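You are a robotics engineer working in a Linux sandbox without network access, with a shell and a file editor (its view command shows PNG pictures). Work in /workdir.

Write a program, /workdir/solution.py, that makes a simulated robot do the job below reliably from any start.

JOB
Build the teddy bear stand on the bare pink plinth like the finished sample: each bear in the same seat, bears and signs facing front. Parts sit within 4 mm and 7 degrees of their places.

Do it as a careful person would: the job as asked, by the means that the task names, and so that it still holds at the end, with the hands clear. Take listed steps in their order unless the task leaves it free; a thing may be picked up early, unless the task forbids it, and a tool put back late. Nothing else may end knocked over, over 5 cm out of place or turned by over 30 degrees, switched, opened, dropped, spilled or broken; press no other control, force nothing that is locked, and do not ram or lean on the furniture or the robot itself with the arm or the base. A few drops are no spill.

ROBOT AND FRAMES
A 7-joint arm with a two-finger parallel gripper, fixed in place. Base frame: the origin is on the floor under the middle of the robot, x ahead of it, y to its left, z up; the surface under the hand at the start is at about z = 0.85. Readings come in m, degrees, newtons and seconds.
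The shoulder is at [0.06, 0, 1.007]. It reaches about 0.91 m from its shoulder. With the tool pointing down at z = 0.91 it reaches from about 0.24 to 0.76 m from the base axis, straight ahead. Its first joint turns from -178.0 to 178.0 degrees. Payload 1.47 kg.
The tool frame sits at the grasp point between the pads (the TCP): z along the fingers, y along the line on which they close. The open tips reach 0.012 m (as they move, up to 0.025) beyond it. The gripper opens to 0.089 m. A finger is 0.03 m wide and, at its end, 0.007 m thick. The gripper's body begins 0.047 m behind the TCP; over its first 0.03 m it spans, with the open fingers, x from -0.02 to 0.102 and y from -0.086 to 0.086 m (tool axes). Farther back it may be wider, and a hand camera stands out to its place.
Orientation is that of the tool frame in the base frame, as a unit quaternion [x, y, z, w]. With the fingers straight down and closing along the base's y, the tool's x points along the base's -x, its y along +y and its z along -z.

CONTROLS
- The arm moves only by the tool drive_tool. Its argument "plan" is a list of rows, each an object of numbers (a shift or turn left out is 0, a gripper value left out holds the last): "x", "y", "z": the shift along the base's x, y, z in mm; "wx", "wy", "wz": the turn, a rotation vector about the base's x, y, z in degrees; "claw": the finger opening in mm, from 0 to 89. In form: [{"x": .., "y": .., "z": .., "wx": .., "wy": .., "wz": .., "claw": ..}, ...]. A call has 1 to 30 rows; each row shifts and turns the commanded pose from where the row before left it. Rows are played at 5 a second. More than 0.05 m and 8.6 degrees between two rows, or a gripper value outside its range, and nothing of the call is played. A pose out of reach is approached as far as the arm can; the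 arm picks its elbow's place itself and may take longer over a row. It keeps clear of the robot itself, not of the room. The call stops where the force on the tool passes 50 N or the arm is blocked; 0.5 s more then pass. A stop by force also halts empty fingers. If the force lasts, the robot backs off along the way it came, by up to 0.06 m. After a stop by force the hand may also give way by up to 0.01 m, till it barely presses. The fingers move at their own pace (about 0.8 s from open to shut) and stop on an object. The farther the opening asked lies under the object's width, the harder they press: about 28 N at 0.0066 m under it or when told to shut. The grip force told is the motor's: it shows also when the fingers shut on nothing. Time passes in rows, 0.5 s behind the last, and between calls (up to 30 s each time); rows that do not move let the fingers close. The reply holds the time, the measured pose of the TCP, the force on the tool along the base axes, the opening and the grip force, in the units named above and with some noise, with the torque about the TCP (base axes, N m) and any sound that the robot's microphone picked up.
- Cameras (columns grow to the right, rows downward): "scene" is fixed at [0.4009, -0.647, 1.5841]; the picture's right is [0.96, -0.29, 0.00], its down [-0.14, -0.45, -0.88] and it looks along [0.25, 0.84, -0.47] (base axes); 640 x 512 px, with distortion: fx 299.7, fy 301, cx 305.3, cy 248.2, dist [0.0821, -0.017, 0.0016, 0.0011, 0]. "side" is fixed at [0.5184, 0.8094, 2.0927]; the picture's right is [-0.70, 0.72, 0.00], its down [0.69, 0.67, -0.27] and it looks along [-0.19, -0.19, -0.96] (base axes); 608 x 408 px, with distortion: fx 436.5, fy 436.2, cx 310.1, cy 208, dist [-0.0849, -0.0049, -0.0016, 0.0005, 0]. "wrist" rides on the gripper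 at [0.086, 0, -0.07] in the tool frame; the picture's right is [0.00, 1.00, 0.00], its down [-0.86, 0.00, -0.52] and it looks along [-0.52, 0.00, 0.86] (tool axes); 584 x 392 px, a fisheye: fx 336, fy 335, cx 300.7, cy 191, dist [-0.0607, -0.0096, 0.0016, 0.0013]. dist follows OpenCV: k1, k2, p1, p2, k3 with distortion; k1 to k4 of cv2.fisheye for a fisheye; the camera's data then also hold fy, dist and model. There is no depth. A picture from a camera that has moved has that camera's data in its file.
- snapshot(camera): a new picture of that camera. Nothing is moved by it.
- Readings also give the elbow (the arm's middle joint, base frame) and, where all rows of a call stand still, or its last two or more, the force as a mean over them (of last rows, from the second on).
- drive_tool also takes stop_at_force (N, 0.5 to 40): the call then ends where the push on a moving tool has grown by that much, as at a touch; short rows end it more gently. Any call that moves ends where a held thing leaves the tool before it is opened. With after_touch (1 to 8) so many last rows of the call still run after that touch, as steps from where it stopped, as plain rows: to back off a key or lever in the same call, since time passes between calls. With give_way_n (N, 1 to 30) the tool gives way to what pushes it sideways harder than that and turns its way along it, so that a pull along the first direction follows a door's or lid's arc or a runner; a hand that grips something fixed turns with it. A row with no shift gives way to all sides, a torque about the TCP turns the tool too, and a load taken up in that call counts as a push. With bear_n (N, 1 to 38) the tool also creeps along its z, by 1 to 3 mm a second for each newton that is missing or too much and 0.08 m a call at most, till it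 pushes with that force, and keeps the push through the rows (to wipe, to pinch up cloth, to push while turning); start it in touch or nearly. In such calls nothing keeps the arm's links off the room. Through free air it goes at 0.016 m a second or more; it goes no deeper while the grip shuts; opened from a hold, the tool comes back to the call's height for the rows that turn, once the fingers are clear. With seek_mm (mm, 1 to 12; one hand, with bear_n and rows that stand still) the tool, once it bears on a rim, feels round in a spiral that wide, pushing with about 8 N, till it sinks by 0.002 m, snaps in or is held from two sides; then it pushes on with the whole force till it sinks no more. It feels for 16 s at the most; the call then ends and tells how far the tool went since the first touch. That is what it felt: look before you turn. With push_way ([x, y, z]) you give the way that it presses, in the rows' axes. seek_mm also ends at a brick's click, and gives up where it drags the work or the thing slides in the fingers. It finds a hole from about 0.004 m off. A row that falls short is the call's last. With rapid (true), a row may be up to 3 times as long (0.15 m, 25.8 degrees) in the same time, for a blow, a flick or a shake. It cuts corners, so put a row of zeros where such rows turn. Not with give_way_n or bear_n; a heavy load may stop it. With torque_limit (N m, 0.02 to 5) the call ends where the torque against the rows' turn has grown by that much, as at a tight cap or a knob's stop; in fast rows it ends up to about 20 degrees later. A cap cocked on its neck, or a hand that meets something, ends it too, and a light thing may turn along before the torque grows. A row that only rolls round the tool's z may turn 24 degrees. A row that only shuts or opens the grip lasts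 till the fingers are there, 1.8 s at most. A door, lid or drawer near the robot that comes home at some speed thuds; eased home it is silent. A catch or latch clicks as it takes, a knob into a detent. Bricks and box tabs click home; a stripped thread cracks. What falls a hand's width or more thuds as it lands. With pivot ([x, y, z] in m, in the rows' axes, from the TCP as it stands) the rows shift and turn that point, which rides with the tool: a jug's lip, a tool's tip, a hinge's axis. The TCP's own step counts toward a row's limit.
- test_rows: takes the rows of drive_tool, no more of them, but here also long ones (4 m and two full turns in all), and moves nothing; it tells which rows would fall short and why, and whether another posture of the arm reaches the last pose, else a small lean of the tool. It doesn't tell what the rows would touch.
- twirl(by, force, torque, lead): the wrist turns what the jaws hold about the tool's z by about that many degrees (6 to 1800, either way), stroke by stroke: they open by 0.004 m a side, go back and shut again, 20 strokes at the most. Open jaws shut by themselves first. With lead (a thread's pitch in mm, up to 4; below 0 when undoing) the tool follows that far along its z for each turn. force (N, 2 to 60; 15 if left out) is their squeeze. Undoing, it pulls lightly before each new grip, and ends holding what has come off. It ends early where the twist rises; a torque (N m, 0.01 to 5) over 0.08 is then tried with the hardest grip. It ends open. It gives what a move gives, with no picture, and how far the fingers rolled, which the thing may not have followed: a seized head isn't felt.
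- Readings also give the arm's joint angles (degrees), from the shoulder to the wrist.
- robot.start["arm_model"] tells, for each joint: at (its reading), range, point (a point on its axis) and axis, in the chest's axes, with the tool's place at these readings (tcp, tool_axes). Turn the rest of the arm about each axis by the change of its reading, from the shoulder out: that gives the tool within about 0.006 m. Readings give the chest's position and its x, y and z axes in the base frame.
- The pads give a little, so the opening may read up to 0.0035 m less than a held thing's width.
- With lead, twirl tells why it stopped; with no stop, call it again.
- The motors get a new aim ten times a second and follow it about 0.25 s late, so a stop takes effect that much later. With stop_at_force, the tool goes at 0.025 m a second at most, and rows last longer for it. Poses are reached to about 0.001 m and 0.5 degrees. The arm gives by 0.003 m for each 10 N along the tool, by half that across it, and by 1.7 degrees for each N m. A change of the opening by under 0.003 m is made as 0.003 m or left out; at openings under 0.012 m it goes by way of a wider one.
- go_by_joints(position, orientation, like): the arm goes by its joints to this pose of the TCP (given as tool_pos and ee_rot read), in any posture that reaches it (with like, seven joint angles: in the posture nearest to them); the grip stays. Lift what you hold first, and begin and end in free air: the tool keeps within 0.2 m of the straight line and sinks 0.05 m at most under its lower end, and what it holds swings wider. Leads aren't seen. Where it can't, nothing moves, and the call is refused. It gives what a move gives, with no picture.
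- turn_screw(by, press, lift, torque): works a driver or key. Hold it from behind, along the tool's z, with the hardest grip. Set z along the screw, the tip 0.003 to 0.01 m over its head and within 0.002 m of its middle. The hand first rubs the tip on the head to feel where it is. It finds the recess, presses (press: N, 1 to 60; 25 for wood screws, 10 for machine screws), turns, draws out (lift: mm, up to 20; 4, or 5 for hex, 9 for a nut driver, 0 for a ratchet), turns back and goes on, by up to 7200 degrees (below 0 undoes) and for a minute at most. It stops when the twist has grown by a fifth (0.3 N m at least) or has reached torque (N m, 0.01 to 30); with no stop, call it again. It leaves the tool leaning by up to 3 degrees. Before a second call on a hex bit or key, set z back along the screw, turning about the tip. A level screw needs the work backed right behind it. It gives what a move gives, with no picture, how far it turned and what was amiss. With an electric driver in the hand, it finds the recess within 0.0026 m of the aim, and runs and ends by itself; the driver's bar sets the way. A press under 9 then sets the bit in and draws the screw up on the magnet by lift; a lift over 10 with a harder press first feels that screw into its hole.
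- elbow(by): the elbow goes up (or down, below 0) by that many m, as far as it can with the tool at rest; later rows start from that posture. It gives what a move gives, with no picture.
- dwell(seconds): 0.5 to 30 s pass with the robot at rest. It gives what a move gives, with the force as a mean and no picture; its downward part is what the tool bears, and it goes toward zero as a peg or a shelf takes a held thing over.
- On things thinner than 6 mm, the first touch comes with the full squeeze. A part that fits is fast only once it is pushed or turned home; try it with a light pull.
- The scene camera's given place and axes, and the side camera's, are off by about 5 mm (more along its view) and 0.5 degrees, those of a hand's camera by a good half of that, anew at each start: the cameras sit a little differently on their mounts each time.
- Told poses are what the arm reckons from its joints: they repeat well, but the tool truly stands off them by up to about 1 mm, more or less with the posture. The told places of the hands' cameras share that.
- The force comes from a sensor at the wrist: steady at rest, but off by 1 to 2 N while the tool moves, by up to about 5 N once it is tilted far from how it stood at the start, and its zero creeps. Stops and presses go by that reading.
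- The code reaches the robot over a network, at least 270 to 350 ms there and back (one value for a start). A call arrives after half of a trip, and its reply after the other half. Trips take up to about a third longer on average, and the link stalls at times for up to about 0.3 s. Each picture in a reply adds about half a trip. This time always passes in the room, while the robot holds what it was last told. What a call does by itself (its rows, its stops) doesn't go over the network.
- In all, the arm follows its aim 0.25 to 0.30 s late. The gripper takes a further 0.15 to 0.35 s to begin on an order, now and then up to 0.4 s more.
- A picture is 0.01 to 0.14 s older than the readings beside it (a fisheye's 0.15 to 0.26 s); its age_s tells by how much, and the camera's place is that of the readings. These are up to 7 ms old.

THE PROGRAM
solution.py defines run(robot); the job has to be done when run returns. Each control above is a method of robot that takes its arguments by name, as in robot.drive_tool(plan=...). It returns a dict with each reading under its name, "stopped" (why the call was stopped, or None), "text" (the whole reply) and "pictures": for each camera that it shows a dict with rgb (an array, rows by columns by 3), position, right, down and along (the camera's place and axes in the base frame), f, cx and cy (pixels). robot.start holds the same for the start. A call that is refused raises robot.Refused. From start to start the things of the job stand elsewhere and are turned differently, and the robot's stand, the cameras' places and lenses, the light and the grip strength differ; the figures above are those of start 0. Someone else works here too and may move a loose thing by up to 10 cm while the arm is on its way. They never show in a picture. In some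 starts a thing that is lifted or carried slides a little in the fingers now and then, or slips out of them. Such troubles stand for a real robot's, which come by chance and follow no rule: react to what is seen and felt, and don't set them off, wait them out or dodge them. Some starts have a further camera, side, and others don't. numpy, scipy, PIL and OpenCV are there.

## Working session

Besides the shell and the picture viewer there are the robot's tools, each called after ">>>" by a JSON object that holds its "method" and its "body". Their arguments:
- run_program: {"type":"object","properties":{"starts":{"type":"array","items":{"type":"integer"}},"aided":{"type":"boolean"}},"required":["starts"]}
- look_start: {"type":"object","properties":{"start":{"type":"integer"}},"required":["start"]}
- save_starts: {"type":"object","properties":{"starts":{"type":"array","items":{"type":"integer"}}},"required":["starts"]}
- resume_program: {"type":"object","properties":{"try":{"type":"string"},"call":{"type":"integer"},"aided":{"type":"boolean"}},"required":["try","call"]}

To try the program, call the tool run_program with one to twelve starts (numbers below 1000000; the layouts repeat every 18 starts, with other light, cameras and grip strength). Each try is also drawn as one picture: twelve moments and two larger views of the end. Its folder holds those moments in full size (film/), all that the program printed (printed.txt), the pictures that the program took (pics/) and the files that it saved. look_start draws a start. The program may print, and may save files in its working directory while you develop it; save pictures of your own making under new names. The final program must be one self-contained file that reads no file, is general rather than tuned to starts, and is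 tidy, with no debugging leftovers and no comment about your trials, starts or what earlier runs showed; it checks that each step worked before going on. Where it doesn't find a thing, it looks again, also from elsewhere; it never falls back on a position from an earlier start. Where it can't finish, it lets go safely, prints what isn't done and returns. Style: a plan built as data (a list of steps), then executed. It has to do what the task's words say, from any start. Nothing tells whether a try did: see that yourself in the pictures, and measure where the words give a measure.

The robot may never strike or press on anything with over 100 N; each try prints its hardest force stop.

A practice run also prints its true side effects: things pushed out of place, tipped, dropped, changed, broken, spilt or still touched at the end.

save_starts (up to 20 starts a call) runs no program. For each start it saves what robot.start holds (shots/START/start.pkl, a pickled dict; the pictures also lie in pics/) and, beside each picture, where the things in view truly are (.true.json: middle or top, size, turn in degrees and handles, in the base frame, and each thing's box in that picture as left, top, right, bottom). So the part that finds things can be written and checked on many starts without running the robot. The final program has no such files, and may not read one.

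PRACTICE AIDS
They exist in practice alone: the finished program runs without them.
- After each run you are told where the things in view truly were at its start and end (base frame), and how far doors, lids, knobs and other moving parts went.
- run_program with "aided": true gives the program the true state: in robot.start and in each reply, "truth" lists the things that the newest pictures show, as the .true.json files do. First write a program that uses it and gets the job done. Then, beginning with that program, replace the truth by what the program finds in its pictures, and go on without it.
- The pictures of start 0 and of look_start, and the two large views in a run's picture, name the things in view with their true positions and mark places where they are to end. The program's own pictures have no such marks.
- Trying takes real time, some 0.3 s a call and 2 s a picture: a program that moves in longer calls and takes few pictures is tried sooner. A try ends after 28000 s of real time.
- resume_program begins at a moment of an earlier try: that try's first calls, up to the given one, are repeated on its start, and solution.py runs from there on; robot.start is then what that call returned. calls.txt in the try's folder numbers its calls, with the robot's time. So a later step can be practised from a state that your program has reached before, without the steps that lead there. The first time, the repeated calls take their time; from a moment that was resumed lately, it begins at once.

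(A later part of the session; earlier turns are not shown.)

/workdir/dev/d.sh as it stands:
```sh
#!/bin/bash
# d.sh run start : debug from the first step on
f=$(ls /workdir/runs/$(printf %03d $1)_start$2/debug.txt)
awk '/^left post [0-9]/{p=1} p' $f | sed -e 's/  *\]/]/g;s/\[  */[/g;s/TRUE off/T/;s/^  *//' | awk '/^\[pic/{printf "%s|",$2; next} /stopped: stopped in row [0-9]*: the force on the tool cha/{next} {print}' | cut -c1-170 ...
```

```bash
cd /workdir && ls && wc -l src/*.py && cat src/f_builder.py
```

```text
dev
pics
runs
shots
solution.py
src
start0
  199 src/a_geometry.py
  201 src/b_models.py
  267 src/c_vision.py
  243 src/d_scene.py
  194 src/e_motion.py
  558 src/f_builder.py
   39 src/y_debug.py
 1701 total
# ---------------------------------------------------------------- moving and looking

@dataclass(eq=False)
class Hold:
    thing: Thing
    grip: Grip
    pose: np.ndarray  # of the part, in the tool frame


class Mover:
    """Drives the arm and the fingers."""
    SAFE = TABLE + 0.28  # for the TCP over everything

    def __init__(self, robot):
        self.robot, self.reading, self.tool = robot, robot.start, tool_pose(robot.start)
        self.arm, self.scene, self.held = Arm(robot.start), Scene(), None

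    def room(self, but=None):
        return Room(self.arm, self.scene, but)

    def follow(self, poses, step=0.045, claw=None, **guard):
        """Drives the tool through the poses and rests there. Gives why it was stopped, or None."""
        rows, last = [], self.tool
        for pose in poses:
            shift, turn = pose[:3, 3] - last[:3, 3], rotvec(pose[:3, :3] @ last[:3, :3].T) / DEG
            count = int(np.ceil(max(np.linalg.norm(shift) / step, np.linalg.norm(turn) / 8) - 1e-3))
            rows += [dict(zip(('x', 'y', 'z', 'wx', 'wy', 'wz'), np.round(np.r_[shift / MM, turn] / count, 3)))
                     for _ in range(count)]
            last = pose if count else last
        rows.append({'x': 0})
        if claw is not None:
            rows = [{**row, 'claw': claw / MM} for row in rows]
        for batch in np.array_split(rows, (len(rows) + 29) // 30):
            self.reading = self.robot.drive_tool(plan=list(batch), **guard)
            if self.reading['stopped']:
                break
        reached = tool_pose(self.reading)
        distance, angle = gap(reached, last)
        self.tool = trued(last) if distance < 1.5 * MM and angle < 1 and not self.reading['stopped'] else reached
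        return self.reading['stopped'] or ('the arm fell short' if distance > 6 * MM or angle > 3 else None)

    def move(self, poses, **options):
        stopped = self.follow(poses, **options)
        if stopped:
            raise Trouble(stopped)

    def claw(self, opening):
        self.reading = self.robot.drive_tool(plan=[{'claw': opening / MM}])

    def holding(self):
        return self.held is not None and self.reading['opening'] > max(self.held.grip.width / 2, 1.5 * MM)

    def body(self):
        hand = PALM + fingers(self.reading['opening'])
        return hand + self.held.thing.kind.bulk.at(self.held.pose) if self.held else hand

    def go(self, pose, **options):
        """Takes the hand to the pose by a clear route."""
        self.move(self.room().route(self.tool, pose, self.body()), **options)

    def above(self, pose):
        high = self.arm.raised(pose, self.SAFE)
        return shifted(pose, (self.SAFE - pose[2, 3]) * UP) if high is None else high

    def rise(self):
        if self.tool[2, 3] < self.SAFE - 0.015:
            try:
                self.go(self.above(self.tool))
            except Trouble:
                self.follow([shifted(self.tool, (self.SAFE - self.tool[2, 3]) * UP)], stop_at_force=10)

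    def jump(self, pose):
        """Goes to the pose by the joints, with the elbow up. Gives whether the robot found a way."""
        joints = self.arm.joints(pose)
        if joints is None:
            return False
        try:
            self.reading = self.robot.go_by_joints(position=list(pose[:3, 3]), like=list(joints / DEG),
                                                   orientation=list(Rotation.from_matrix(pose[:3, :3]).as_quat()))
        except self.robot.Refused:
            print('    refused', pose[:3, 3].round(3), (joints / DEG).round(), self.reading['joint angles'])  #D
            return False
        self.tool = tool_pose(self.reading)
        if self.reading['stopped']:
            raise Trouble(self.reading['stopped'])
        self.follow([])
        return True

    def fly(self, pose):
        """Takes the hand to a pose high over everything; if need be by way of one halfway there."""
        self.rise()
        bearing = np.clip((self.arm.polar(self.tool)[0] + self.arm.polar(pose)[0]) / 2, -80 * DEG, 80 * DEG)
        halfway = frame(hand_axes(bearing / DEG, 0), self.arm.point(bearing, 0.4, self.SAFE + 0.05))
        if not (self.jump(pose) or (self.jump(halfway) and self.jump(pose))):
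            raise Trouble('the arm cannot get there')


class Lookout(Mover):
    """Keeps the scene up to date with the wrist camera."""
    SETTLED = np.array([1.5 * MM, 1.5 * MM, 0.5 * MM, 0.1 * DEG, 0.1 * DEG, 0.5 * DEG])

    def __init__(self, robot):
        super().__init__(robot)
        self.camera = Camera(robot.start['pictures']['wrist'])
        self.survey = []  # the overviews from before the work begins

    def look(self):
        view = View(self.camera, self.robot.snapshot(camera='wrist')['pictures']['wrist'], self.reading)
        self.tool = shifted(view.tool, 0.6 * (self.tool - view.tool)[:3, 3])
        return view

    def look_at(self, target, ways):
        """Pictures of the target from high up, as near as can be to each (distance, turn from its bearing, slant)."""
        bearing, views = self.arm.polar(frame(origin=target))[0] / DEG, []
        aim = apply(self.camera.seat, np.array([0, -0.08, 1.0])) - self.camera.seat[:3, 3]
        options = lattice(np.arange(-0.08, 0.25, 0.04), np.arange(-60, 61, 15), np.arange(-36, 60, 6))
        for way in ways:
            for distance, turn, slant in way + options[np.argsort(np.linalg.norm(options / [0.08, 30, 15], axis=1))]:
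                axes = hand_axes(bearing + turn, slant + 27)
                pose = frame(axes, target - axes @ (self.camera.seat[:3, 3] + distance * aim))
                if pose[2, 3] > self.SAFE - 0.01 and self.arm.reaches(pose):
                    with contextlib.suppress(Trouble):
                        self.fly(pose)
                        views.append(self.look())
                    break
        return views

    def look_round(self, target):
        return self.look_at(target, [(0.36, -70, -20), (0.36, 0, 22), (0.36, 70, -20)])

    def sweep(self, bearings):
        """Pictures of the table at these bearings, by turns of its near and of its far part."""
        ways = itertools.cycle([(0.58, (0.46, 0, 20)), (0.68, (0.42, 0, -3))])
        return [view for bearing, (radius, way) in zip(bearings, ways)
                for view in self.look_at(self.arm.point(bearing * DEG, radius, TABLE), [way])]

    @property
    def bearing(self):
        return self.arm.polar(frame(origin=self.scene.plinth.middle))[0] / DEG

    def find_plinth(self):
        """Finds the plinth, and from it how the camera sits on its mount."""
        plinth, first = self.scene.plinth, self.arm.polar(self.tool)[0] / DEG
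        View(self.camera, self.robot.start['pictures']['wrist'], self.robot.start)
        self.claw(0.089)
        for aside in (0, 30, -30, 60, -60, 90, -90, 120, -120):
            seen = best_of(self.scene.leads(plinth, self.sweep([np.clip(first + aside, -120, 120)])))
            if seen.colour < 0.3:
                continue
            views = self.look_at(seen.pose[:3, 3], [(0.38, -80, -20), (0.38, 0, 0), (0.38, 80, -20)])
            seen = sight(PLINTH, turns(seen.pose, range(0, 360, 10)), views, 0.03) if views else best_of([])
            if seen.colour > 0.4:
                pose, outline = fit(PLINTH.shape, seen.pose, views, reaches=(10, 6, 4, 3, 2, 2), mount=True)
                print('plinth', pose[:3, 3], outline, self.camera.mount[:3, 3] / MM)  #D
                if outline > 0.65:
                    plinth.pose, self.survey = pose, views
                    return
                self.camera.mount = np.eye(4)
        raise Trouble('the plinth was not found')

    def study_sample(self, point):
        """Which bear has which seat and which sign which socket, if the sample stands near this point; else None."""
        pose, views = frame(origin=(*point[:2], TABLE)), []
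        for way in ((0.42, 0, 35), (0.42, 35, 25), (0.42, -35, 45)):
            views += self.look_at(pose[:3, 3] + 0.08 * UP, [way])
            seen = sight(SAMPLE, turns(pose, range(0, 360, 20)), views, 0.15) if views else best_of([])
            if seen.likely:
                pose = seen.pose
                seated, lead = read_sample(pose, views, BEARS, SEATS)
                posted, sign_lead = read_sample(pose, views, SIGNS, SIGN_SOCKETS)
                print('sample', [n[:3] for n in seated + posted], np.round([lead, sign_lead, seen.colour, seen.outline], 2))  #D
                if min(lead, sign_lead) > 0.25:
                    self.scene.sample.pose = pose
                    self.survey += views
                    return seated, posted
        return None

    def find_sample(self):
        for aside in (0, 55, -55, 90, -90):
            if aside:
                far = self.arm.point(np.clip(self.bearing + aside, -120, 120) * DEG, 0.85, TABLE)
                self.survey += self.look_at(far, [(0.55, 0, 40)])
            for point in blobs('plinth', TABLE + SAMPLE.patch[0], SAMPLE.patch[1], self.survey)[:3]:
                layout = np.linalg.norm(point - self.scene.plinth.middle) > 0.18 and self.study_sample(point)
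                if layout:
                    return layout
        raise Trouble('the sample could not be read')

    def take_stock(self):
        """Finds all things and maps the table. Gives the sample's bears and signs."""
        self.find_plinth()
        self.survey += self.sweep(self.bearing + np.arange(-60, 61, 15))
        layout = self.find_sample()
        for sure in (True, False):
            for thing in self.scene.things:
                if thing.pose is None:
                    leads = self.scene.leads(thing, self.survey)
                    seen = best_of(leads) if sure else self.follow_up(thing, leads, self.survey, fallen=False)
                    thing.lose(self.scene.plinth.pose)
                    if seen.certain if sure else seen.likely:
                        thing.pose = seen.pose
        self.scene.carve(self.survey)
        return layout

    def follow_up(self, thing, leads, views, fallen):
        """The best sighting after a closer look at the doubtful leads. The new pictures are added to the views."""
        sightings = []
        for seen in leads[:3]:
            if seen.merit + 0.2 < best_of(sightings).merit:
                break
            if not seen.certain:
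                point = apply(seen.pose, thing.kind.patch[0] * UP)
                close = self.look_round(point)
                views += close
                seen = self.scene.examine(thing, point, close, fallen)
            sightings.append(seen)
            if seen.certain:
                break
        return best_of(sightings)

    def search(self, thing, views):
        """Looks for a lost thing in these pictures, then round its last place, then over the whole table."""
        seen = best_of([])
        for more in (list, lambda: self.look_round(thing.middle), lambda: self.sweep(self.bearing + np.arange(-60, 61, 15))):
            views = views + more()
            if views:
                leads = self.scene.leads(thing, views, fallen=bool(thing.kind.grips))
                seen = best_of([seen, self.follow_up(thing, leads, views, fallen=bool(thing.kind.grips))])
            if seen.certain:
                break
        if seen.likely:
            thing.pose = seen.pose
            self.scene.clutter = self.scene.clutter[thing.kind.bulk.at(seen.pose).distance(self.scene.clutter) > 0.015]
            print('    found', thing.name, round(seen.colour, 2), round(seen.outline, 2), self.robot.off(thing, seen.pose))  #D

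    def check(self, thing, views):
        """Whether the pictures show the thing about where it was; if so, it is there from now on."""
        kind, hiding = thing.kind, self.scene.hiding(thing, thing.pose)
        sides = 2 if kind.lettered else kind.sides
        seen = judge(kind, thing.pose, views, hiding=hiding)
        angles = range(0, 360 // sides, 15) if upright(thing.pose) else (0, -10, 10)
        moved = sight(kind, turns(thing.pose, angles), views, 0.015, hiding)
        if moved.merit > seen.merit + 0.05:
            seen = moved
            seen.pose = min(kind.alike(seen.pose, sides), key=lambda pose: gap(pose, thing.pose)[1])
        print('    check', thing.name, round(seen.colour, 2), round(seen.outline, 2), 'moved %.1f mm %.1f deg' % tuple(np.array(gap(seen.pose, thing.pose)) * [1000, 1]), self.robot.off(thing, seen.pose))  #D
        if seen.likely:
            thing.pose = seen.pose
        return seen.likely

    def check_plinth(self, views):
        """Whether the pictures show the plinth where it was; if clearly so, its pose is taken from them."""
        plinth = self.scene.plinth
        hiding = self.scene.hiding(plinth, plinth.pose)
        if self.held:
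            carried = self.held.thing.kind.shape.at(self.tool @ self.held.pose).blank()
            hiding = hiding + carried if hiding else carried
        pose, outline = fit(PLINTH.shape, plinth.pose, views, self.SETTLED, hiding=hiding, reaches=(4, 3, 2, 2))
        print('    plinth', round(outline, 2), ((pose - plinth.pose)[:3, 3] / MM).round(1), round(gap(pose, plinth.pose)[1], 2))  #D
        if outline > 0.7:
            self.scene.move_plinth(pose)
        return outline > 0.45

    def refind_plinth(self, views):
        """Looks for the plinth round its last place."""
        plinth = self.scene.plinth
        seen = sight(PLINTH, turns(plinth.pose, range(-90, 91, 10)), views, 0.12)
        pose, outline = fit(PLINTH.shape, seen.pose, views, hiding=self.scene.hiding(plinth, seen.pose))
        print('    plinth again', round(seen.colour, 2), round(outline, 2), gap(pose, plinth.pose))  #D
        if outline > 0.55:
            self.scene.move_plinth(pose)

    def check_held(self, view):
        """Finds how the part sits in the fingers: as it did, unless a slide fits the picture clearly better."""
        kind, pose = self.held.thing.kind, view.tool @ self.held.pose
        about = view.tool @ frame(origin=(0, 0, fingertip(self.held.grip.width) - PAD))
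        firm = np.array([1.5 * MM, 0.5 * MM, 0.3 * MM, 0.3 * DEG, 0.3 * DEG, 0.4 * DEG])
        loose = np.array([5 * MM, 1 * MM, 5 * MM, 1.5 * DEG, 5 * DEG, 1.5 * DEG])
        seen = judge(kind, pose, [view], firm, about=about)
        slid = [judge(kind, pose, [view], loose, about=about)]
        if seen.outline < 0.7:
            line = np.arange(-12, 13, 3) * MM
            shifts = lattice(line, [0], line) @ view.tool[:3, :3].T
            for angles in np.arange(-42, 42, 4).reshape(-1, 3):
                poses = [pivoted(pose, about[:3, 3], angle * DEG * about[:3, 1]) for angle in angles]
                slid.append(judge(kind, match(kind.shape, poses, [view], shifts)[0], [view], loose, about=about))
        print('    held %.2f %.2f | %.2f %.2f' % (seen.colour, seen.outline, best_of(slid).colour, best_of(slid).outline), end=' ')  #D
        if best_of(slid).merit > seen.merit + 0.15:
            seen = best_of(slid)
            print('SLID', end=' ')  #D
        change = inv(about) @ seen.pose @ self.held.grip.pose @ inv(view.tool) @ about  #D
        print((change[:3, 3] / MM).round(1), (rotvec(change[:3, :3]) / DEG).round(1), self.robot.off(self.held.thing, seen.pose))  #D
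        self.held.pose = inv(view.tool) @ seen.pose

    def audit(self, point, spared=()):
        """Looks round this point, checks all things in good view but the spared, and searches for what is lost."""
        views = self.look_round(point)
        plinth = self.scene.plinth
        if views and np.linalg.norm(plinth.middle - point) < 0.2 and not self.check_plinth(views):
            self.refind_plinth(views)
        for thing in self.scene.others():
            seeing = best_views(thing.middle, views)
            near = np.linalg.norm(thing.middle - point) < 0.2 and len(seeing) > 1
            if near and thing.kind.grips and thing.name not in spared and not self.check(thing, seeing):
                thing.lose(thing.pose)
        for thing in self.scene.parts.values():
            if thing.pose is None and thing.name not in spared:
                self.search(thing, views if np.linalg.norm(thing.middle - point) < 0.12 else [])


# ---------------------------------------------------------------- the job

@dataclass
class Step:
    part: str
    place: np.ndarray  # on the plinth
    needs: tuple = ()  # the parts that bear it


def make_plan(seated, posted):
    """The steps from the ground up, given the sample's bears seat by seat and its signs socket by socket."""
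    def frame_step(name, *needs):
        return Step(name, FRAME[name][1], needs)
    bearers = [(), (), (), ('long step',), ('long step',), ('square step',)]
    bears = [Step(*each) for each in zip(seated, SEATS, bearers)]
    signs = [Step(*each) for each in zip(posted, SIGN_SOCKETS)]
    return [frame_step('left post'), frame_step('right post'), frame_step('long step', 'left post', 'right post'),
            *bears[:5], frame_step('tall post'), frame_step('square step', 'tall post'), *signs, bears[5]]


class Builder(Lookout):
    """Works through the plan."""
    TRIES = 7  # for each step
    CLOSE, HOME = (2.8 * MM, 5), (4 * MM, 7)  # how far a part may be seen off its place: loose, and felt to go home
    HOPS = [radius * MM * euler(z=angle)[0] for radius, count in ((0, 3), (0.9, 5), (1.8, 8), (2.8, 10))
            for angle in np.arange(count) * 360 / count]  # where to try a part that meets the rim of its hole

    def __init__(self, robot):
        super().__init__(robot)
        self.plan, self.tries = [], collections.Counter()

    # ---- one part

    def pick(self, thing, grip):
        take = thing.pose @ grip.pose
        opening, _ = self.room(but=thing).spread(grip, [take, backed(take, 0.025)])
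        self.fly(self.above(backed(take, APPROACH)))
        view = self.look()
        if view.shows(thing.middle) and not self.check(thing, [view]):
            raise Trouble(f'the {thing.name} is not where it was')
        self.go(backed(thing.pose @ grip.pose, APPROACH), claw=opening)
        if not self.check(thing, [self.look()]) or gap(thing.pose @ grip.pose, take)[1] > 12:
            raise Trouble(f'the {thing.name} is not as it was')
        take = thing.pose @ grip.pose
        self.move([backed(take, APPROACH - 0.005)])
        self.move([take], step=0.005, stop_at_force=8)
        self.check(thing, [self.look()])
        if gap(thing.pose @ grip.pose, take)[0] > 4 * MM or gap(thing.pose @ grip.pose, take)[1] > 8:
            raise Trouble(f'the {thing.name} has moved')
        self.move([thing.pose @ grip.pose], step=0.005, stop_at_force=8)
        self.claw(0)
        print('    grip', self.reading['opening'], round(grip.width, 4), self.reading['grasp_force'], self.reading['ft_force'])  #D
        if abs(self.reading['opening'] - grip.width) > (5 if upright(thing.pose) else 9) * MM or self.reading['opening'] < MM:
            self.claw(opening)
            raise Trouble(f'the fingers did not close on the {thing.name} as they should')
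        self.held = Hold(thing, grip, inv(grip.pose))
        thing.lose(thing.pose)
        self.move([shifted(self.tool, (thing.kind.sunk + HOVER) * UP)], step=0.012)

    def line_up(self, place, height):
        """Brings the held part to this height over its place, guided by the camera; gives the tool's pose for it."""
        kind = self.held.thing.kind
        skew = min(1, 0.5 * MM / kind.bulk.half[0, 0] / DEG) if kind.sunk else 2
        for _ in range(5):
            view = self.look()
            self.check_held(view)
            self.check_plinth([view])
            part, goal = self.tool @ self.held.pose, shifted(self.scene.plinth.pose @ place, height * UP)
            distance, angle = gap(part, goal)
            if distance < 2.5 * MM and angle < skew:
                break
            tool = goal @ inv(self.held.pose) if angle > skew else shifted(self.tool, (goal - part)[:3, 3])
            if angle > 4 and self.room().room_for(self.held.grip, [shifted(tool, -height * UP), tool]) < MM:
                raise Trouble(f'the {self.held.thing.name} has turned too far in the fingers')
            self.move([shifted(tool, max(0, part[2, 3] - goal[2, 3]) * UP), tool], step=0.01)
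        return shifted(self.tool, (goal - self.tool @ self.held.pose)[:3, 3])

    def lower(self, over, height, force):
        """Lowers the held part from this pose till it is borne; gives how much higher that is than expected."""
        self.follow([over, shifted(over, -(height + 8 * MM) * UP)], step=0.003, stop_at_force=force)
        high = self.tool[2, 3] - over[2, 3] + height
        print('    seated', round(high / MM, 1), self.reading['ft_force'])  #D
        if not self.holding():
            raise Trouble(f'the {self.held.thing.name} slipped out')
        if not self.reading['stopped'] and high < -7 * MM:
            raise Trouble(f'nothing bears the {self.held.thing.name}')
        return high

    def put(self, place):
        """Sets the held part at this place on the plinth."""
        thing, plinth = self.held.thing, self.scene.plinth
        sunk = thing.kind.sunk
        self.go(shifted(plinth.pose @ place, (sunk + HOVER) * UP) @ inv(self.held.pose))
        if not self.check_plinth([self.look()]):
            self.refind_plinth(self.look_at(plinth.middle, [(0.4, 0, 0)]) or [self.look()])
            self.go(shifted(plinth.pose @ place, (sunk + HOVER) * UP) @ inv(self.held.pose))
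        height = sunk + 3 * MM
        for aside in self.HOPS if sunk else self.HOPS[:2]:
            high = self.lower(shifted(self.line_up(place, height), aside), height, 6 if sunk else 4)
            if high < max(sunk / 2, 5 * MM):
                self.let_go(plinth.pose @ place)
                return
            self.move([shifted(self.tool, max(height - high, 3 * MM) * UP)])
        raise Trouble(f'the {thing.name} did not go home')

    def set_down(self, pose):
        """Sets the held part on the table at this pose."""
        for _ in range(2):
            self.go(shifted(pose, HOVER * UP) @ inv(self.held.pose))
            self.check_held(self.look())
        self.lower(shifted(pose, HOVER * UP) @ inv(self.held.pose), HOVER, 4)
        self.let_go(pose)

    def let_go(self, pose):
        """Leaves the held part where it is borne, and checks that it stands at this pose."""
        thing, away = self.held.thing, shifted(self.tool, 0.045 * UP)
        self.claw(self.room().spread(self.held.grip, [self.tool, away])[0])
        self.held, thing.pose = None, pose
        self.move([away], step=0.02)
        if not self.check(thing, [self.look()]):
            raise Trouble(f'the {thing.name} is not seen where it was put')

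    # ---- one step

    def stations(self, step, room):
        """Where the part may go next, the best first: its place, somewhere upright, somewhere as it lies."""
        thing, plinth = self.scene.parts[step.part], self.scene.plinth.pose
        kind = thing.kind
        if self.ready(step) and (upright(thing.pose) or kind.lettered):
            yield kind.alike(plinth @ step.place), True
        if kind.lettered:
            yield kind.alike(plinth @ step.place, 4), True
        else:
            yield room.free_places(kind, np.eye(4), self.scene.bare), False
        if kind.holds and not upright(thing.pose):
            yield room.free_places(kind, min(kind.rests, key=lambda rest: -rest[2, :3] @ thing.pose[2, :3]), self.scene.bare), False

    def do(self, step):
        thing = self.scene.parts[step.part]
        if thing.pose is None:
            self.search(thing, [])
        if thing.pose is None:
            self.tries[step.part] += 2
            return
        room = self.room(but=thing)
        for places, on_plinth in self.stations(step, room):
            choice = room.choose(thing.kind, thing.pose, places)
            if choice:
                grip, place = choice
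                local = inv(self.scene.plinth.pose) @ place
                self.pick(thing, grip)
                self.put(local) if on_plinth else self.set_down(place)
                return
        raise Trouble(f'there is no grip on the {thing.name}')

    def free_hand(self):
        """Sets down whatever the fingers still hold, and takes the hand up."""
        if self.holding():
            thing = self.held.thing
            with contextlib.suppress(Trouble):
                self.move([shifted(self.tool, (thing.kind.sunk + HOVER) * UP)], step=0.012)
                self.set_down(self.parking())
        if self.holding():
            self.follow([shifted(self.tool, (TABLE - self.tool[2, 3]) * UP)], step=0.004, stop_at_force=4)
            self.claw(min(self.reading['opening'] + 0.012, 0.089))
        if self.held:
            self.held.thing.lose(self.tool @ self.held.pose)
            self.held = None
        self.follow([shifted(self.tool, 0.03 * UP)], step=0.012)
        self.rise()
        self.claw(0.089)

    def parking(self):
        """The nearest free place on the table for the held part."""
        room, part = self.room(), self.tool @ self.held.pose
        places = room.free_places(self.held.thing.kind, np.eye(4), self.scene.bare)
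        for place in sorted(places, key=lambda place: np.dot(gap(place, part), [500, 1])):
            if room.room_for(self.held.grip, [place @ inv(self.held.pose)]) > 3 * MM:
                return place
        raise Trouble('there is no free place')

    # ---- the whole

    def in_place(self, step):
        thing = self.scene.parts[step.part]
        limits, places = self.HOME if thing.kind.sunk else self.CLOSE, thing.kind.alike(self.scene.plinth.pose @ step.place)
        return thing.pose is not None and any(np.less(gap(thing.pose, place), limits).all() for place in places)

    def bearers(self):
        """The parts that are known to be in place because they bear others that are."""
        names = set()
        for step in reversed(self.plan):
            if step.part in names or self.in_place(step):
                names.update(step.needs)
        return names

    def open_steps(self):
        return [step for step in self.plan if step.part not in self.bearers() and not self.in_place(step)]

    def ready(self, step):
        """Whether what bears the part is in place, and nothing else lies where it is to go."""
        waiting = {other.part for other in self.open_steps()}
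        place = self.scene.parts[step.part].kind.bulk.at(self.scene.plinth.pose @ step.place)
        others = [self.scene.parts[name] for name in waiting - {step.part}]
        return waiting.isdisjoint(step.needs) and all(
            place.distance(apply(other.pose, other.kind.skin)).min() > 0 for other in others if other.pose is not None)

    def next_step(self):
        """Parts that lie astray on the plinth come first, then the plan's order."""
        steps = [step for step in self.open_steps() if self.tries[step.part] < self.TRIES]
        things = [self.scene.parts[step.part] for step in steps]
        astray = [step for step, thing in zip(steps, things) if thing.pose is not None and self.scene.on_plinth(thing)]
        return next(iter(astray + [step for step in steps if self.ready(step)]), None)

    def given_up(self):
        return {name for name, count in self.tries.items() if count >= self.TRIES}

    def work(self):
        """Does the steps that can be done; after any trouble it looks at how things stand."""
        while step := self.next_step():
            print(step.part, self.reading['clock'])  #D
            self.tries[step.part] += 1
            try:
                self.do(step)
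            except (Trouble, self.robot.Refused) as trouble:
                print(f'{step.part}: {trouble}')
                self.free_hand()
                self.audit(self.scene.parts[step.part].middle, self.bearers() | self.given_up())

    def run(self):
        try:
            self.plan = make_plan(*self.take_stock())
            while True:
                self.work()
                print('final look', self.reading['clock'])  #D
                self.audit(self.scene.plinth.middle + 0.06 * UP, self.bearers() | self.given_up())
                if not self.next_step():
                    break
        except (Trouble, self.robot.Refused) as trouble:
            print(f'Stopped: {trouble}')
            self.free_hand()
        missing = [step.part for step in self.open_steps()] if self.plan else list(self.scene.parts)
        print(f'Not in place: {", ".join(missing)}.' if missing else 'The stand is built.')


def run(robot):
    return debug_run(robot)  #D
    Builder(robot).run()
```

```bash
cd /workdir && bash dev/d.sh 24 0 | tail -70
```

```text
check sale sign 0.55 0.82 moved 0.3 mm 0.2 deg T [-0.1 -0.5 -0.7] yaw -0.9 tilt 0
check heart sign 0.52 0.69 moved 0.3 mm 0.2 deg T [0.1 -0.1 -0.3] yaw 0.1 tilt 0
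tall post 477.4
grip 0.65 [0.0118 0.012] lean [8, 8] w 0.02 roll [-40, -19]
92|check tall post 0.22 0.35 moved 0.7 mm 1.3 deg T [0.3 -0.5  0.7] yaw 0.9 tilt 0
tall post: the tall post is not where it was
93|94|95|check tall post 0.42 0.6 moved 0.3 mm 0.9 deg T [0.2 -0.9  0.8] yaw 3.0 tilt 0
check sale sign 0.53 0.8 moved 0.4 mm 0.1 deg T [-0.2 -0.1 -0.7] yaw -0.7 tilt 0
check heart sign 0.54 0.73 moved 0.2 mm 0.2 deg T [-0.   0.1 -0.4] yaw 0.2 tilt 0
tall post 497.8
grip 0.65 [0.0118 0.012] lean [8, 8] w 0.02 roll [-39, -19]
96|check tall post 0.21 0.33 moved 0.3 mm 1.8 deg T [0.4 -0.7  0.8] yaw 1.2 tilt 0
tall post: the tall post is not where it was
97|98|99|check tall post 0.44 0.62 moved 0.2 mm 0.5 deg T [0.  -0.9  0.8] yaw 2.5 tilt 0
check sale sign 0.52 0.79 moved 0.3 mm 0.1 deg T [0.  -0.2 -0.8] yaw -0.8 tilt 0
check heart sign 0.55 0.68 moved 0.2 mm 0.1 deg T [0.1  0.1 -0.6] yaw 0.3 tilt 0
tall post 517.9
grip 0.65 [0.0119 0.012] lean [8, 8] w 0.02 roll [-40, -19]
100|check tall post 0.22 0.4 moved 0.5 mm 1.2 deg T [0.4 -0.6  0.8] yaw 1.3 tilt 0
tall post: the tall post is not where it was
101|102|103|check tall post 0.42 0.58 moved 0.1 mm 1.0 deg T [0.  -0.9  0.8] yaw 1.5 tilt 0
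check sale sign 0.52 0.81 moved 0.1 mm 0.2 deg T [-0.  -0.3 -0.9] yaw -0.7 tilt 0
check heart sign 0.54 0.72 moved 0.2 mm 0.2 deg T [0.2  0.1 -0.9] yaw 0.1 tilt 0
tall post 538.2
grip 0.65 [0.012 0.012] lean [8, 8] w 0.02 roll [-41, -19]
104|check tall post 0.2 0.4 moved 0.3 mm 1.4 deg T [0.1 -0.7  0.8] yaw 0.2 tilt 0
tall post: the tall post is not where it was
105|106|107|check sale sign 0.53 0.8 moved 0.1 mm 0.3 deg T [-0.1 -0.4 -0.8] yaw -1.0 tilt 0
check heart sign 0.52 0.72 moved 0.3 mm 0.1 deg T [-0.   0.  -0.9] yaw 0.1 tilt 0
sale sign 558.6
grip 1.85 [0.012 0.012] lean [-24, -24] w 0.004 roll [-133, -98]
108|check sale sign 0.43 0.63 moved 0.8 mm 0.8 deg T [-0.8 -0.1 -0.8] yaw -0.3 tilt 0
route 0.0 1.13 0.01
109|check sale sign 0.4 0.87 moved 0.3 mm 0.1 deg T [-0.5 -0.  -0.8] yaw -0.2 tilt 0
110|check sale sign 0.28 0.64 moved 0.6 mm 0.1 deg T [-0.9  0.4 -0.8] yaw -0.1 tilt 0
grip 0.004 0.004 25.3 [0.2, 0.8, -0.1]
route 0.088 1.053 0.01
111|plinth 0.84 [-0.3  0.7 -0.2] 0.04
112|held 0.40 0.97 | 0.39 0.98 [-0.8  0.   0.] [-0.1 -0.1  0.1] T [-1.5 -0.1 -1.] yaw -0.6 tilt 0
plinth 0.82 [0.  -0.1 -0.1] 0.01
113|held 0.39 0.96 | 0.40 0.98 [-0.8  0.   0.1] [-0.  -0.1  0.2] T [-1.3  0.9 -0.9] yaw -0.6 tilt 0
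plinth 0.8 [-0.1  0.   0.] 0.02
seated 0.0 [0.5, 0.6, 0.5]
114|check sale sign 0.57 0.97 moved 0.5 mm 0.2 deg T [-1.6 -0.1 -0.6] yaw 0.2 tilt 0
heart sign 593.4
grip 0.67 [0.012 0.012] lean [8, 8] w 0.004 roll [55, 62]
route 0.015 1.13 0.0068
115|check heart sign 0.4 0.71 moved 2.1 mm 0.4 deg T [1.8 -1.  -0.9] yaw -0.3 tilt 0
route 0.0 1.131 0.01
116|check heart sign 0.33 0.51 moved 2.2 mm 2.3 deg T [-0.4 -1.1 -0.9] yaw -2.5 tilt 0
117|check heart sign 0.26 0.54 moved 1.5 mm 0.6 deg T [0.8 -2.1 -0.9] yaw -3.1 tilt 0
grip 0.004 0.004 25.9 [0.5, 1.4, 0.1]
route 0.015 1.052 0.01
118|plinth 0.84 [0.9 -0.2 -0.1] 0.07
119|held 0.18 0.82 | 0.20 0.85 [0.8 -0.1  0.] [0.2 0.1 0.] T [0.2 -1.6 -1.5] yaw -0.0 tilt 0
plinth 0.78 [-0.1 -0.  -0.1] 0.03
120|held 0.17 0.85 | 0.13 0.88 [0.7 -0.2  0.1] [0.  0.1 0.] T [1.  -1.2 -2.3] yaw -0.0 tilt 0
plinth 0.84 [0.2 -0.2 -0.1] 0.01
seated -1.4 [0.4, 0.5, 0.3]
121|check heart sign 0.46 0.61 moved 0.4 mm 2.5 deg T [0.6 -1.2 -0.5] yaw 2.6 tilt 0
final look 626.3
route 0.015 1.13 0.01
122|123|124|plinth 0.81 [-0.4  0.6  0.5] 0.05
check sale sign 0.34 0.45 moved 1.3 mm 0.3 deg T [-1.5 -1.  -0.2] yaw 0.6 tilt 0
check heart sign 0.42 0.63 moved 0.5 mm 1.5 deg T [-0.1 -0.2  0.1] yaw 1.1 tilt 0
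check red bear 0.35 0.5 moved 1.2 mm 0.0 deg T [1.3  0.7 -1.2] yaw 0.6 tilt 0
check yellow bear 0.44 0.49 moved 0.5 mm 0.4 deg T [0.2  0.7 -1.1] yaw 0.1 tilt 0
check pink bear 0.49 0.55 moved 0.4 mm 0.1 deg T [0.3  0.3 -0.9] yaw -0.5 tilt 0
check white bear 0.26 0.55 moved 0.2 mm 0.6 deg T [0.5  0.1 -0.7] yaw -0.6 tilt 0
Not in place: tall post, square step, brown bear.
```

```bash
cd /workdir && cat src/a_geometry.py src/b_models.py
```

```text
"""Builds the teddy bear stand on the bare plinth, after the finished sample.

Things are found in the wrist camera's pictures by fitting their shapes. The job is a list of
steps, each a part and its place on the plinth; every step is looked at before the next begins.
"""
import collections
import contextlib
import functools
import itertools
from dataclasses import dataclass, field

import cv2
import numpy as np
from scipy import ndimage
from scipy.optimize import linear_sum_assignment
from scipy.spatial import cKDTree
from scipy.spatial.transform import Rotation

MM = 0.001
DEG = np.pi / 180
UP = np.array([0.0, 0.0, 1.0])
TABLE = 0.85


# ---------------------------------------------------------------- poses

def rot(vector):
    return cv2.Rodrigues(np.asarray(vector, float))[0]


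def rotvec(matrix):
    return Rotation.from_matrix(matrix).as_rotvec()


def euler(x=0, y=0, z=0):
    """Turns about the fixed x, y and z axes, in that order, in degrees."""
    return rot([0, 0, z * DEG]) @ rot([0, y * DEG, 0]) @ rot([x * DEG, 0, 0])


def frame(axes=np.eye(3), origin=(0, 0, 0)):
    pose = np.eye(4)
    pose[:3, :3], pose[:3, 3] = axes, origin
    return pose


def spot(x=0, y=0, z=0, yaw=0):
    """An upright pose from millimetres and degrees."""
    return frame(euler(z=yaw), np.array([x, y, z]) * MM)


def inv(pose):
    return frame(pose[:3, :3].T, -pose[:3, :3].T @ pose[:3, 3])


def trued(pose):
    """The pose with its axes made square again."""
    return frame(rot(rotvec(pose[:3, :3])), pose[:3, 3])


def twist(six):
    return frame(rot(six[3:]), six[:3])


def shifted(pose, by):
    return frame(pose[:3, :3], pose[:3, 3] + by)


def pivoted(pose, point, turn):
    return frame(rot(turn) @ pose[:3, :3], point + rot(turn) @ (pose[:3, 3] - point))


def apply(pose, points):
    return points @ pose[:3, :3].T + pose[:3, 3]


def gap(a, b):
    """Distance (m) and angle (degrees) between two poses."""
    cosine = (np.trace(a[:3, :3].T @ b[:3, :3]) - 1) / 2
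    return np.linalg.norm(a[:3, 3] - b[:3, 3]), np.arccos(np.clip(cosine, -1, 1)) / DEG


def unit(vectors):
    return vectors / (np.linalg.norm(vectors, axis=-1, keepdims=True) + 1e-12)


def lattice(*axes):
    return np.stack(np.meshgrid(*axes, indexing='ij'), -1).reshape(-1, len(axes))


# ---------------------------------------------------------------- shapes

class Shape:
    """A union of painted boxes and ellipsoids. Pieces without paint only hide others."""

    def __init__(self, oval, paint, centre, half, axes):
        self.oval, self.paint, self.centre, self.half, self.axes = oval, paint, centre, half, axes

    def __add__(self, other):
        return Shape(*(np.concatenate(pair) for pair in zip(vars(self).values(), vars(other).values())))

    def at(self, pose):
        return Shape(self.oval, self.paint, apply(pose, self.centre), self.half, pose[:3, :3] @ self.axes)

    def part(self, index):
        return Shape(*(values[[index]] for values in vars(self).values()))

    def blank(self):
        return Shape(self.oval, np.full(len(self.oval), ''), self.centre, self.half, self.axes)

    def paired(self):
        """This shape and its mirror image in x."""
        flip = np.diag([-1.0, 1, 1])
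        return self + Shape(self.oval, self.paint, self.centre @ flip, self.half, flip @ self.axes @ flip)

    def corners(self):
        """The eight corners of the box round each piece."""
        signs = lattice([-1, 1], [-1, 1], [-1, 1])
        return self.centre[:, None] + (signs * self.half[:, None]) @ self.axes.transpose(0, 2, 1)

    def cast(self, eye, rays):
        """For each ray, the piece that it meets first (-1: none) and after how many of its lengths."""
        first, depth = np.full(len(rays), -1), np.full(len(rays), np.inf)
        ways, offsets = unit(rays), self.centre - eye
        aside = (offsets ** 2).sum(1)[:, None] - (offsets @ ways.T) ** 2
        near = aside < (self.half ** 2).sum(1)[:, None]
        for i in np.flatnonzero(near.any(1)):
            scale, k = self.axes[i] / self.half[i], np.flatnonzero(near[i])
            o, d = -offsets[i] @ scale, rays[k] @ scale + 1e-12
            if self.oval[i]:
                a, b = (d * d).sum(1), d @ o
                root = b * b - a * (o @ o - 1)
                t, hit = (-b - np.sqrt(np.abs(root))) / a, root > 0
            else:
                t = ((-np.sign(d) - o) / d).max(1)
                hit = t < ((np.sign(d) - o) / d).min(1)
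            hit &= (t > 0) & (t < depth[k])
            first[k[hit]], depth[k[hit]] = i, t[hit]
        return first, depth

    def outline(self, eye, step):
        """Points on each painted piece's outline as seen from the eye, their tangents and pieces."""
        points, tangents, pieces = [], [], []
        for i in np.flatnonzero(self.paint != ''):
            span = self.axes[i] * self.half[i]
            o = (eye - self.centre[i]) @ self.axes[i] / self.half[i]
            if self.oval[i]:
                count = max(8, int(2 * np.pi * np.sort(self.half[i])[1:].mean() / step))
                angle = np.arange(count)[:, None] * 2 * np.pi / count
                a, b = np.linalg.svd(o[None])[2][1:]
                ring = np.sqrt(max(0, 1 - 1 / (o @ o))) * (np.cos(angle) * a + np.sin(angle) * b)
                lines = [(o / (o @ o) + ring, np.cos(angle) * b - np.sin(angle) * a)]
            else:
                lines = []
                for k, a, b in itertools.product(range(3), (-1, 1), (-1, 1)):
                    count = int(2 * self.half[i, k] / step)
                    if count > 1 and (o[k - 1] * a > 1) != (o[k - 2] * b > 1):
                        line = np.zeros((count, 3))
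                        line[:, k] = np.linspace(-1, 1, count + 2)[1:-1]
                        line[:, k - 1], line[:, k - 2] = a, b
                        lines.append((line, np.tile(np.eye(3)[k], (count, 1))))
            for line, along in lines:
                points.append(self.centre[i] + line @ span.T)
                tangents.append(along @ span.T)
                pieces.append(np.full(len(line), i))
        return np.vstack(points), np.vstack(tangents), np.concatenate(pieces)

    def skin(self, step=4 * MM):
        """Points spread over the surface."""
        points = []
        for oval, centre, half, axes in zip(self.oval, self.centre, self.half, self.axes):
            cube = lattice(*(np.linspace(-1, 1, int(2 * h / step) + 2) for h in half))
            cube = cube[np.abs(cube).max(1) == 1]
            points.append(centre + ((unit(cube) if oval else cube) * half) @ axes.T)
        points = np.vstack(points)
        return points[np.unique(np.round(points / step * 1.5), axis=0, return_index=True)[1]]

    def distance(self, points):
        """How far each point is from the boxes round the pieces; below zero inside."""
        out = np.abs((points - self.centre[:, None]) @ self.axes) - self.half[:, None]
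        return (np.linalg.norm(np.maximum(out, 0), axis=2) + np.minimum(out.max(2), 0)).min(0)


def joined(shapes):
    return functools.reduce(Shape.__add__, shapes)


def piece(oval, paint, centre, half, angles):
    return Shape(np.array([oval]), np.array([paint]), np.array([centre]) * MM, np.array([half]) * MM,
                 euler(*angles)[None])


def box(paint, centre, half, angles=()):
    return piece(False, paint, centre, half, angles)


def ball(paint, centre, half, angles=()):
    return piece(True, paint, centre, half, angles)


# ---------------------------------------------------------------- the hand, in the tool frame

PALM = (box('', (4, 0, -62), (25, 51, 15)) + box('', (-5, 0, -114), (47, 50, 37)) + box('', (0, 0, -220), (44, 44, 70))
        + box('', (93, 0, -82), (21, 16, 20)) + box('', (60, 0, -110), (30, 6, 24)))
PAD = 15 * MM  # from a pad's middle to its sides and to its tip


def fingertip(opening):
    """How far the finger tips reach beyond the TCP."""
    return np.sqrt(0.055 ** 2 - (opening / 2 - 0.009) ** 2) - 0.0299


def fingers(opening):
    inner, tip = opening / 2 / MM, fingertip(opening) / MM
    return joined(box('', (0, side * (inner + thick / 2), tip - (a + b) / 2), (wide / 2, thick / 2, (b - a) / 2))
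                  for a, b, wide, thick in ((0, 20, 31, 8), (20, 44, 33, 15), (44, 58, 34, 28), (58, 100, 18, 43))
                  for side in (-1, 1))


def hand_axes(side, lean):
    """The hand pointing down, its camera towards that heading and its fingers leaning that way."""
    return euler(180, -lean, side)


# ---------------------------------------------------------------- the kit
# Millimetres, from the middle of each thing's foot; its front is towards -y.

@dataclass(eq=False)
class Grip:
    pose: np.ndarray  # of the TCP, in the part's frame
    width: float
    cost: float


QUARTERS, LEANS = (0, 90, 180, 270), range(-48, 57, 8)


def grips(shape, ways, lie=np.eye(4)):
    """Grips from (pads' middle, camera's side, lean, cost), each centred on what lies between the pads."""
    skin, found = apply(lie, shape.skin(2 * MM)), []
    for middle, side, lean, cost in ways:
        pose = frame(hand_axes(side, lean), np.array(middle) * MM)
        x, y, z = apply(inv(pose), skin).T
        between = y[(np.abs(x) < PAD) & (z < PAD) & (z > -2 * PAD)]
        if len(between) and np.ptp(between) < 0.075:
            width = np.ptp(between)
            pose = pose @ frame(origin=(0, between.min() + width / 2, PAD - fingertip(width)))
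            if PALM.distance(apply(inv(pose), skin)).min() > 4 * MM:
                found.append(Grip(inv(lie) @ pose, width, cost))
    return found


def pad_height(lean):
    """The least height of the pads' middle over a level top, in mm."""
    return 2 + 15 * np.cos(lean * DEG) + 15.5 * abs(np.sin(lean * DEG))


@dataclass(eq=False)
class Kind:
    shape: Shape  # its first piece has its main paint
    bulk: Shape  # the boxes that others keep clear of
    sides: int  # how many turns about z leave it the same
    patch: tuple  # height and size of the patch of main paint that gives it away
    foot: float = 0  # its height over the table as it is laid out
    sunk: float = 0  # how far it goes into or over what bears it
    grips: list = field(default_factory=list)
    holds: tuple = ()  # the heights at which it can be taken when it has fallen over
    lettered: bool = False

    def skin(self):
        return self.shape.skin() if self.holds else self.bulk.skin(max(4 * MM, self.bulk.half[:, 2].max() / 6))

    def middle(self):
        return self.skin.mean(0)

    def rests(self):
        """The poses in which it can lie on a level top, with its middle over the origin."""
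        ups = np.array([up for up in lattice(*[range(-5, 6)] * 3) if np.gcd.reduce(up) == 1])
        distinct = np.arctan2(ups[:, 1], ups[:, 0]) % (2 * np.pi) < 2 * np.pi / self.sides - 1e-6
        ups = unit(ups)
        heights = ((self.middle - self.skin) @ ups.T).max(0)
        stable = (heights <= np.where(ups @ ups.T > np.cos(20 * DEG), heights, np.inf).min(1)) | (ups[:, 2] > 0.999)
        axes = [Rotation.align_vectors([UP], [up])[0].as_matrix() for up in ups[stable & distinct]]
        return [frame(turn, height * UP - turn @ self.middle) for turn, height in zip(axes, heights[stable & distinct])]

    def alike(self, pose, sides=None):
        """The poses that leave it the same as this one."""
        return [pose @ spot(yaw=angle) for angle in range(0, 360, 360 // (sides or self.sides))]

    def grips_at(self, pose):
        """Its grips at this pose; if it has fallen over, those across it."""
        if upright(pose) or not self.holds:
            return self.grips
        floor, heading = apply(pose, self.skin)[:, 2].min() / MM, np.arctan2(pose[1, 2], pose[0, 2]) / DEG
        points = [apply(pose, height * MM * UP) / MM for height in self.holds]
        return grips(self.shape, [((x, y, max(z, floor + pad_height(lean))), heading + side, lean, rank / 2)
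                                  for rank, (x, y, z) in enumerate(points) for side in (0, 180) for lean in LEANS], pose)


def upright(pose):
    return pose[2, 2] > np.cos(35 * DEG)


def hole(paint, x, y, z, width):
    return box(paint, (x, y, z), (width / 2, width / 2, 0.03))


def dot(paint, x, y, z, radius):
    return ball(paint, (x, y, z + 0.02), (radius, radius, 0.1))


def rod(paint, bottom, top, width):
    return box(paint, (0, 0, (bottom + top) / 2), (width / 2, width / 2, (top - bottom) / 2))


def slab(paint, length, width, height):
    """A flat block, known by its top alone."""
    return (box(paint, (0, 0, height - 0.05), (length / 2, width / 2, 0.05))
            + box('', (0, 0, height / 2 - 0.05), (length / 2, width / 2, height / 2 - 0.05)))


def post(height, foot):
    shape = (rod('red', 0.5, height - 11.5, 19.8) + rod('red', height - 12, height - 1.8, 12)
             + rod('red', height - 8, height, 8.4))
    bulk = rod('', 0, height - 11, 20) + rod('', height - 11, height, 12)
    ways = [((0, 0, height - 25), side, lean, 0) for side in QUARTERS for lean in LEANS]
    return Kind(shape, bulk, 4, (height / 2 * MM, 8 * MM), foot * MM, 18 * MM, grips(bulk, ways),
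                (height - 28, height / 2, 25))


def step(length, marks, sides, offsets):
    shape = slab('white', length, 58, 12) + marks
    ways = [((x, 0, pad_height(lean)), side, lean, abs(x) / 40)
            for x in offsets for side in range(0, 360, 360 // sides) for lean in LEANS]
    return Kind(shape, shape.part(1), sides, (12 * MM, (12 + length / 9) * MM), 0, 11 * MM, grips(shape.part(1), ways))


def sign(plate, width, top):
    stick = rod('stick', 0.4, 116, 11.8)
    bulk = stick + box('', (0, 0, (top + 108) / 2), (width / 2, 2, (top - 108) / 2))
    ways = [((0, 0, top - 21), side, lean, max(lean, 0) / 30) for side in (0, 180) for lean in LEANS]
    return Kind(plate + stick, bulk, 1, (140 * MM, 10 * MM), 6 * MM, 18 * MM, grips(bulk, ways), (85, 65), lettered=True)


def bear(fur, heart):
    shape = (ball(fur, (0, 3.3, 51.8), (19.4, 15.7, 16.2), (-6,)) + ball(fur, (0, -10.6, 49), (7.1, 8, 4), (-21,))
             + ball(fur, (0, 6.8, 19.5), (20.3, 17, 19.5)) + ball(fur, (0, 9.5, 6.3), (20.1, 17.3, 4))
             + (ball(fur, (14.2, 4.8, 65.3), (7.1, 4.9, 7.7))
                + ball(fur, (19.7, -2.7, 29.1), (7, 14.2, 7.6), (15, 9, -6))
                + ball(fur, (14.6, -10.2, 6.3), (9, 16.1, 6.8), (0, 0, 19))
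                + ball(fur, (19.2, -21.5, 9.3), (8.5, 6.6, 10), (-14, 0, 18))
                + ball(heart, (3.1, -14.4, 27.5), (8.3, 6.1, 13.6), (0, 50))
                + ball('dark', (7.3, -11, 57.4), (1.9, 1.7, 1.9))).paired())
    bulk = box('', (0, 0, 19), (27, 27, 19)) + box('', (0, 1, 55), (21, 18, 18))
    ways = [((0, 4, 60), side, lean, 0 if side % 180 == 90 else 0.8) for side in range(0, 360, 45) for lean in LEANS]
    return Kind(shape, bulk, 1, (40 * MM, 14 * MM), grips=grips(shape, ways), holds=(56, 30))


def base(shape):
    return Kind(shape, shape.part(1), 1, (shape.centre[0, 2], 0.4 * shape.half[0, 0]))


PLINTH = base(slab('plinth', 270, 194, 26) + hole('socket', 0, 65.5, 26, 22) + dot('white', 0, -60, 26, 27)
              + (hole('socket', 85, 3.5, 26, 22) + hole('socket', 100, 71.5, 26, 14)
                 + dot('white', 80, -60, 26, 27)).paired())
HOLDER = base(slab('wood', 180, 96, 24) + hole('dark', 60, -28.6, 24, 22).paired())
SHORT_POST = post(74, 0)
FRAME = {
    'left post': (SHORT_POST, spot(-85, 3.5, 8)),
    'right post': (SHORT_POST, spot(85, 3.5, 8)),
    'long step': (step(210, (hole('hole', 85, 0, 12, 14) + dot('rose', 38, 0, 12, 25.8)).paired(), 2, (0, -25, 25)),
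                  spot(0, 3.5, 71)),
    'tall post': (post(129, 6), spot(0, 65.5, 8)),
    'square step': (step(58, hole('hole', 0, 0, 12, 14), 4, (0,)), spot(0, 65.5, 126)),
}
SIGNS = {
    'sale sign': sign(box('lemon', (0, 0, 141), (27, 2, 33.5)), 54, 174),
    'heart sign': sign(ball('red', (0, 0, 133), (14, 1.5, 20))
                       + (ball('red', (18.1, 0, 143.7), (16.8, 1.5, 19.8), (0, 18.6))
                          + ball('red', (12.1, 0, 128.1), (11.3, 1.5, 27.6), (0, 47.5))).paired(), 70, 161),
}
BEARS = {f'{fur} bear': bear(fur, heart) for fur, heart in (
    ('red', 'white'), ('yellow', 'brown'), ('purple', 'berry'), ('pink', 'berry'), ('white', 'red'), ('brown', 'berry'))}
SEATS = [spot(0, -60, 26), spot(-80, -60, 26), spot(80, -60, 26), spot(-38, 3.5, 83), spot(38, 3.5, 83), spot(0, 65.5, 138)]
SIGN_SOCKETS = [spot(100, 71.5, 8), spot(-100, 71.5, 8)]


def sample():
    """The finished stand, with bears of no colour and without its signs."""
    seated = BEARS['red bear'].shape.blank()
    shape = joined([PLINTH.shape] + [kind.shape.at(place) for kind, place in FRAME.values()] + [seated.at(s) for s in SEATS])
    bulk = box('', (0, 0, 50), (135, 97, 50)) + box('', (0, 35, 128), (135, 62, 28)) + box('', (0, 66, 184), (135, 30, 28))
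    return Kind(shape, bulk, 1, PLINTH.patch)


SAMPLE = sample()
```

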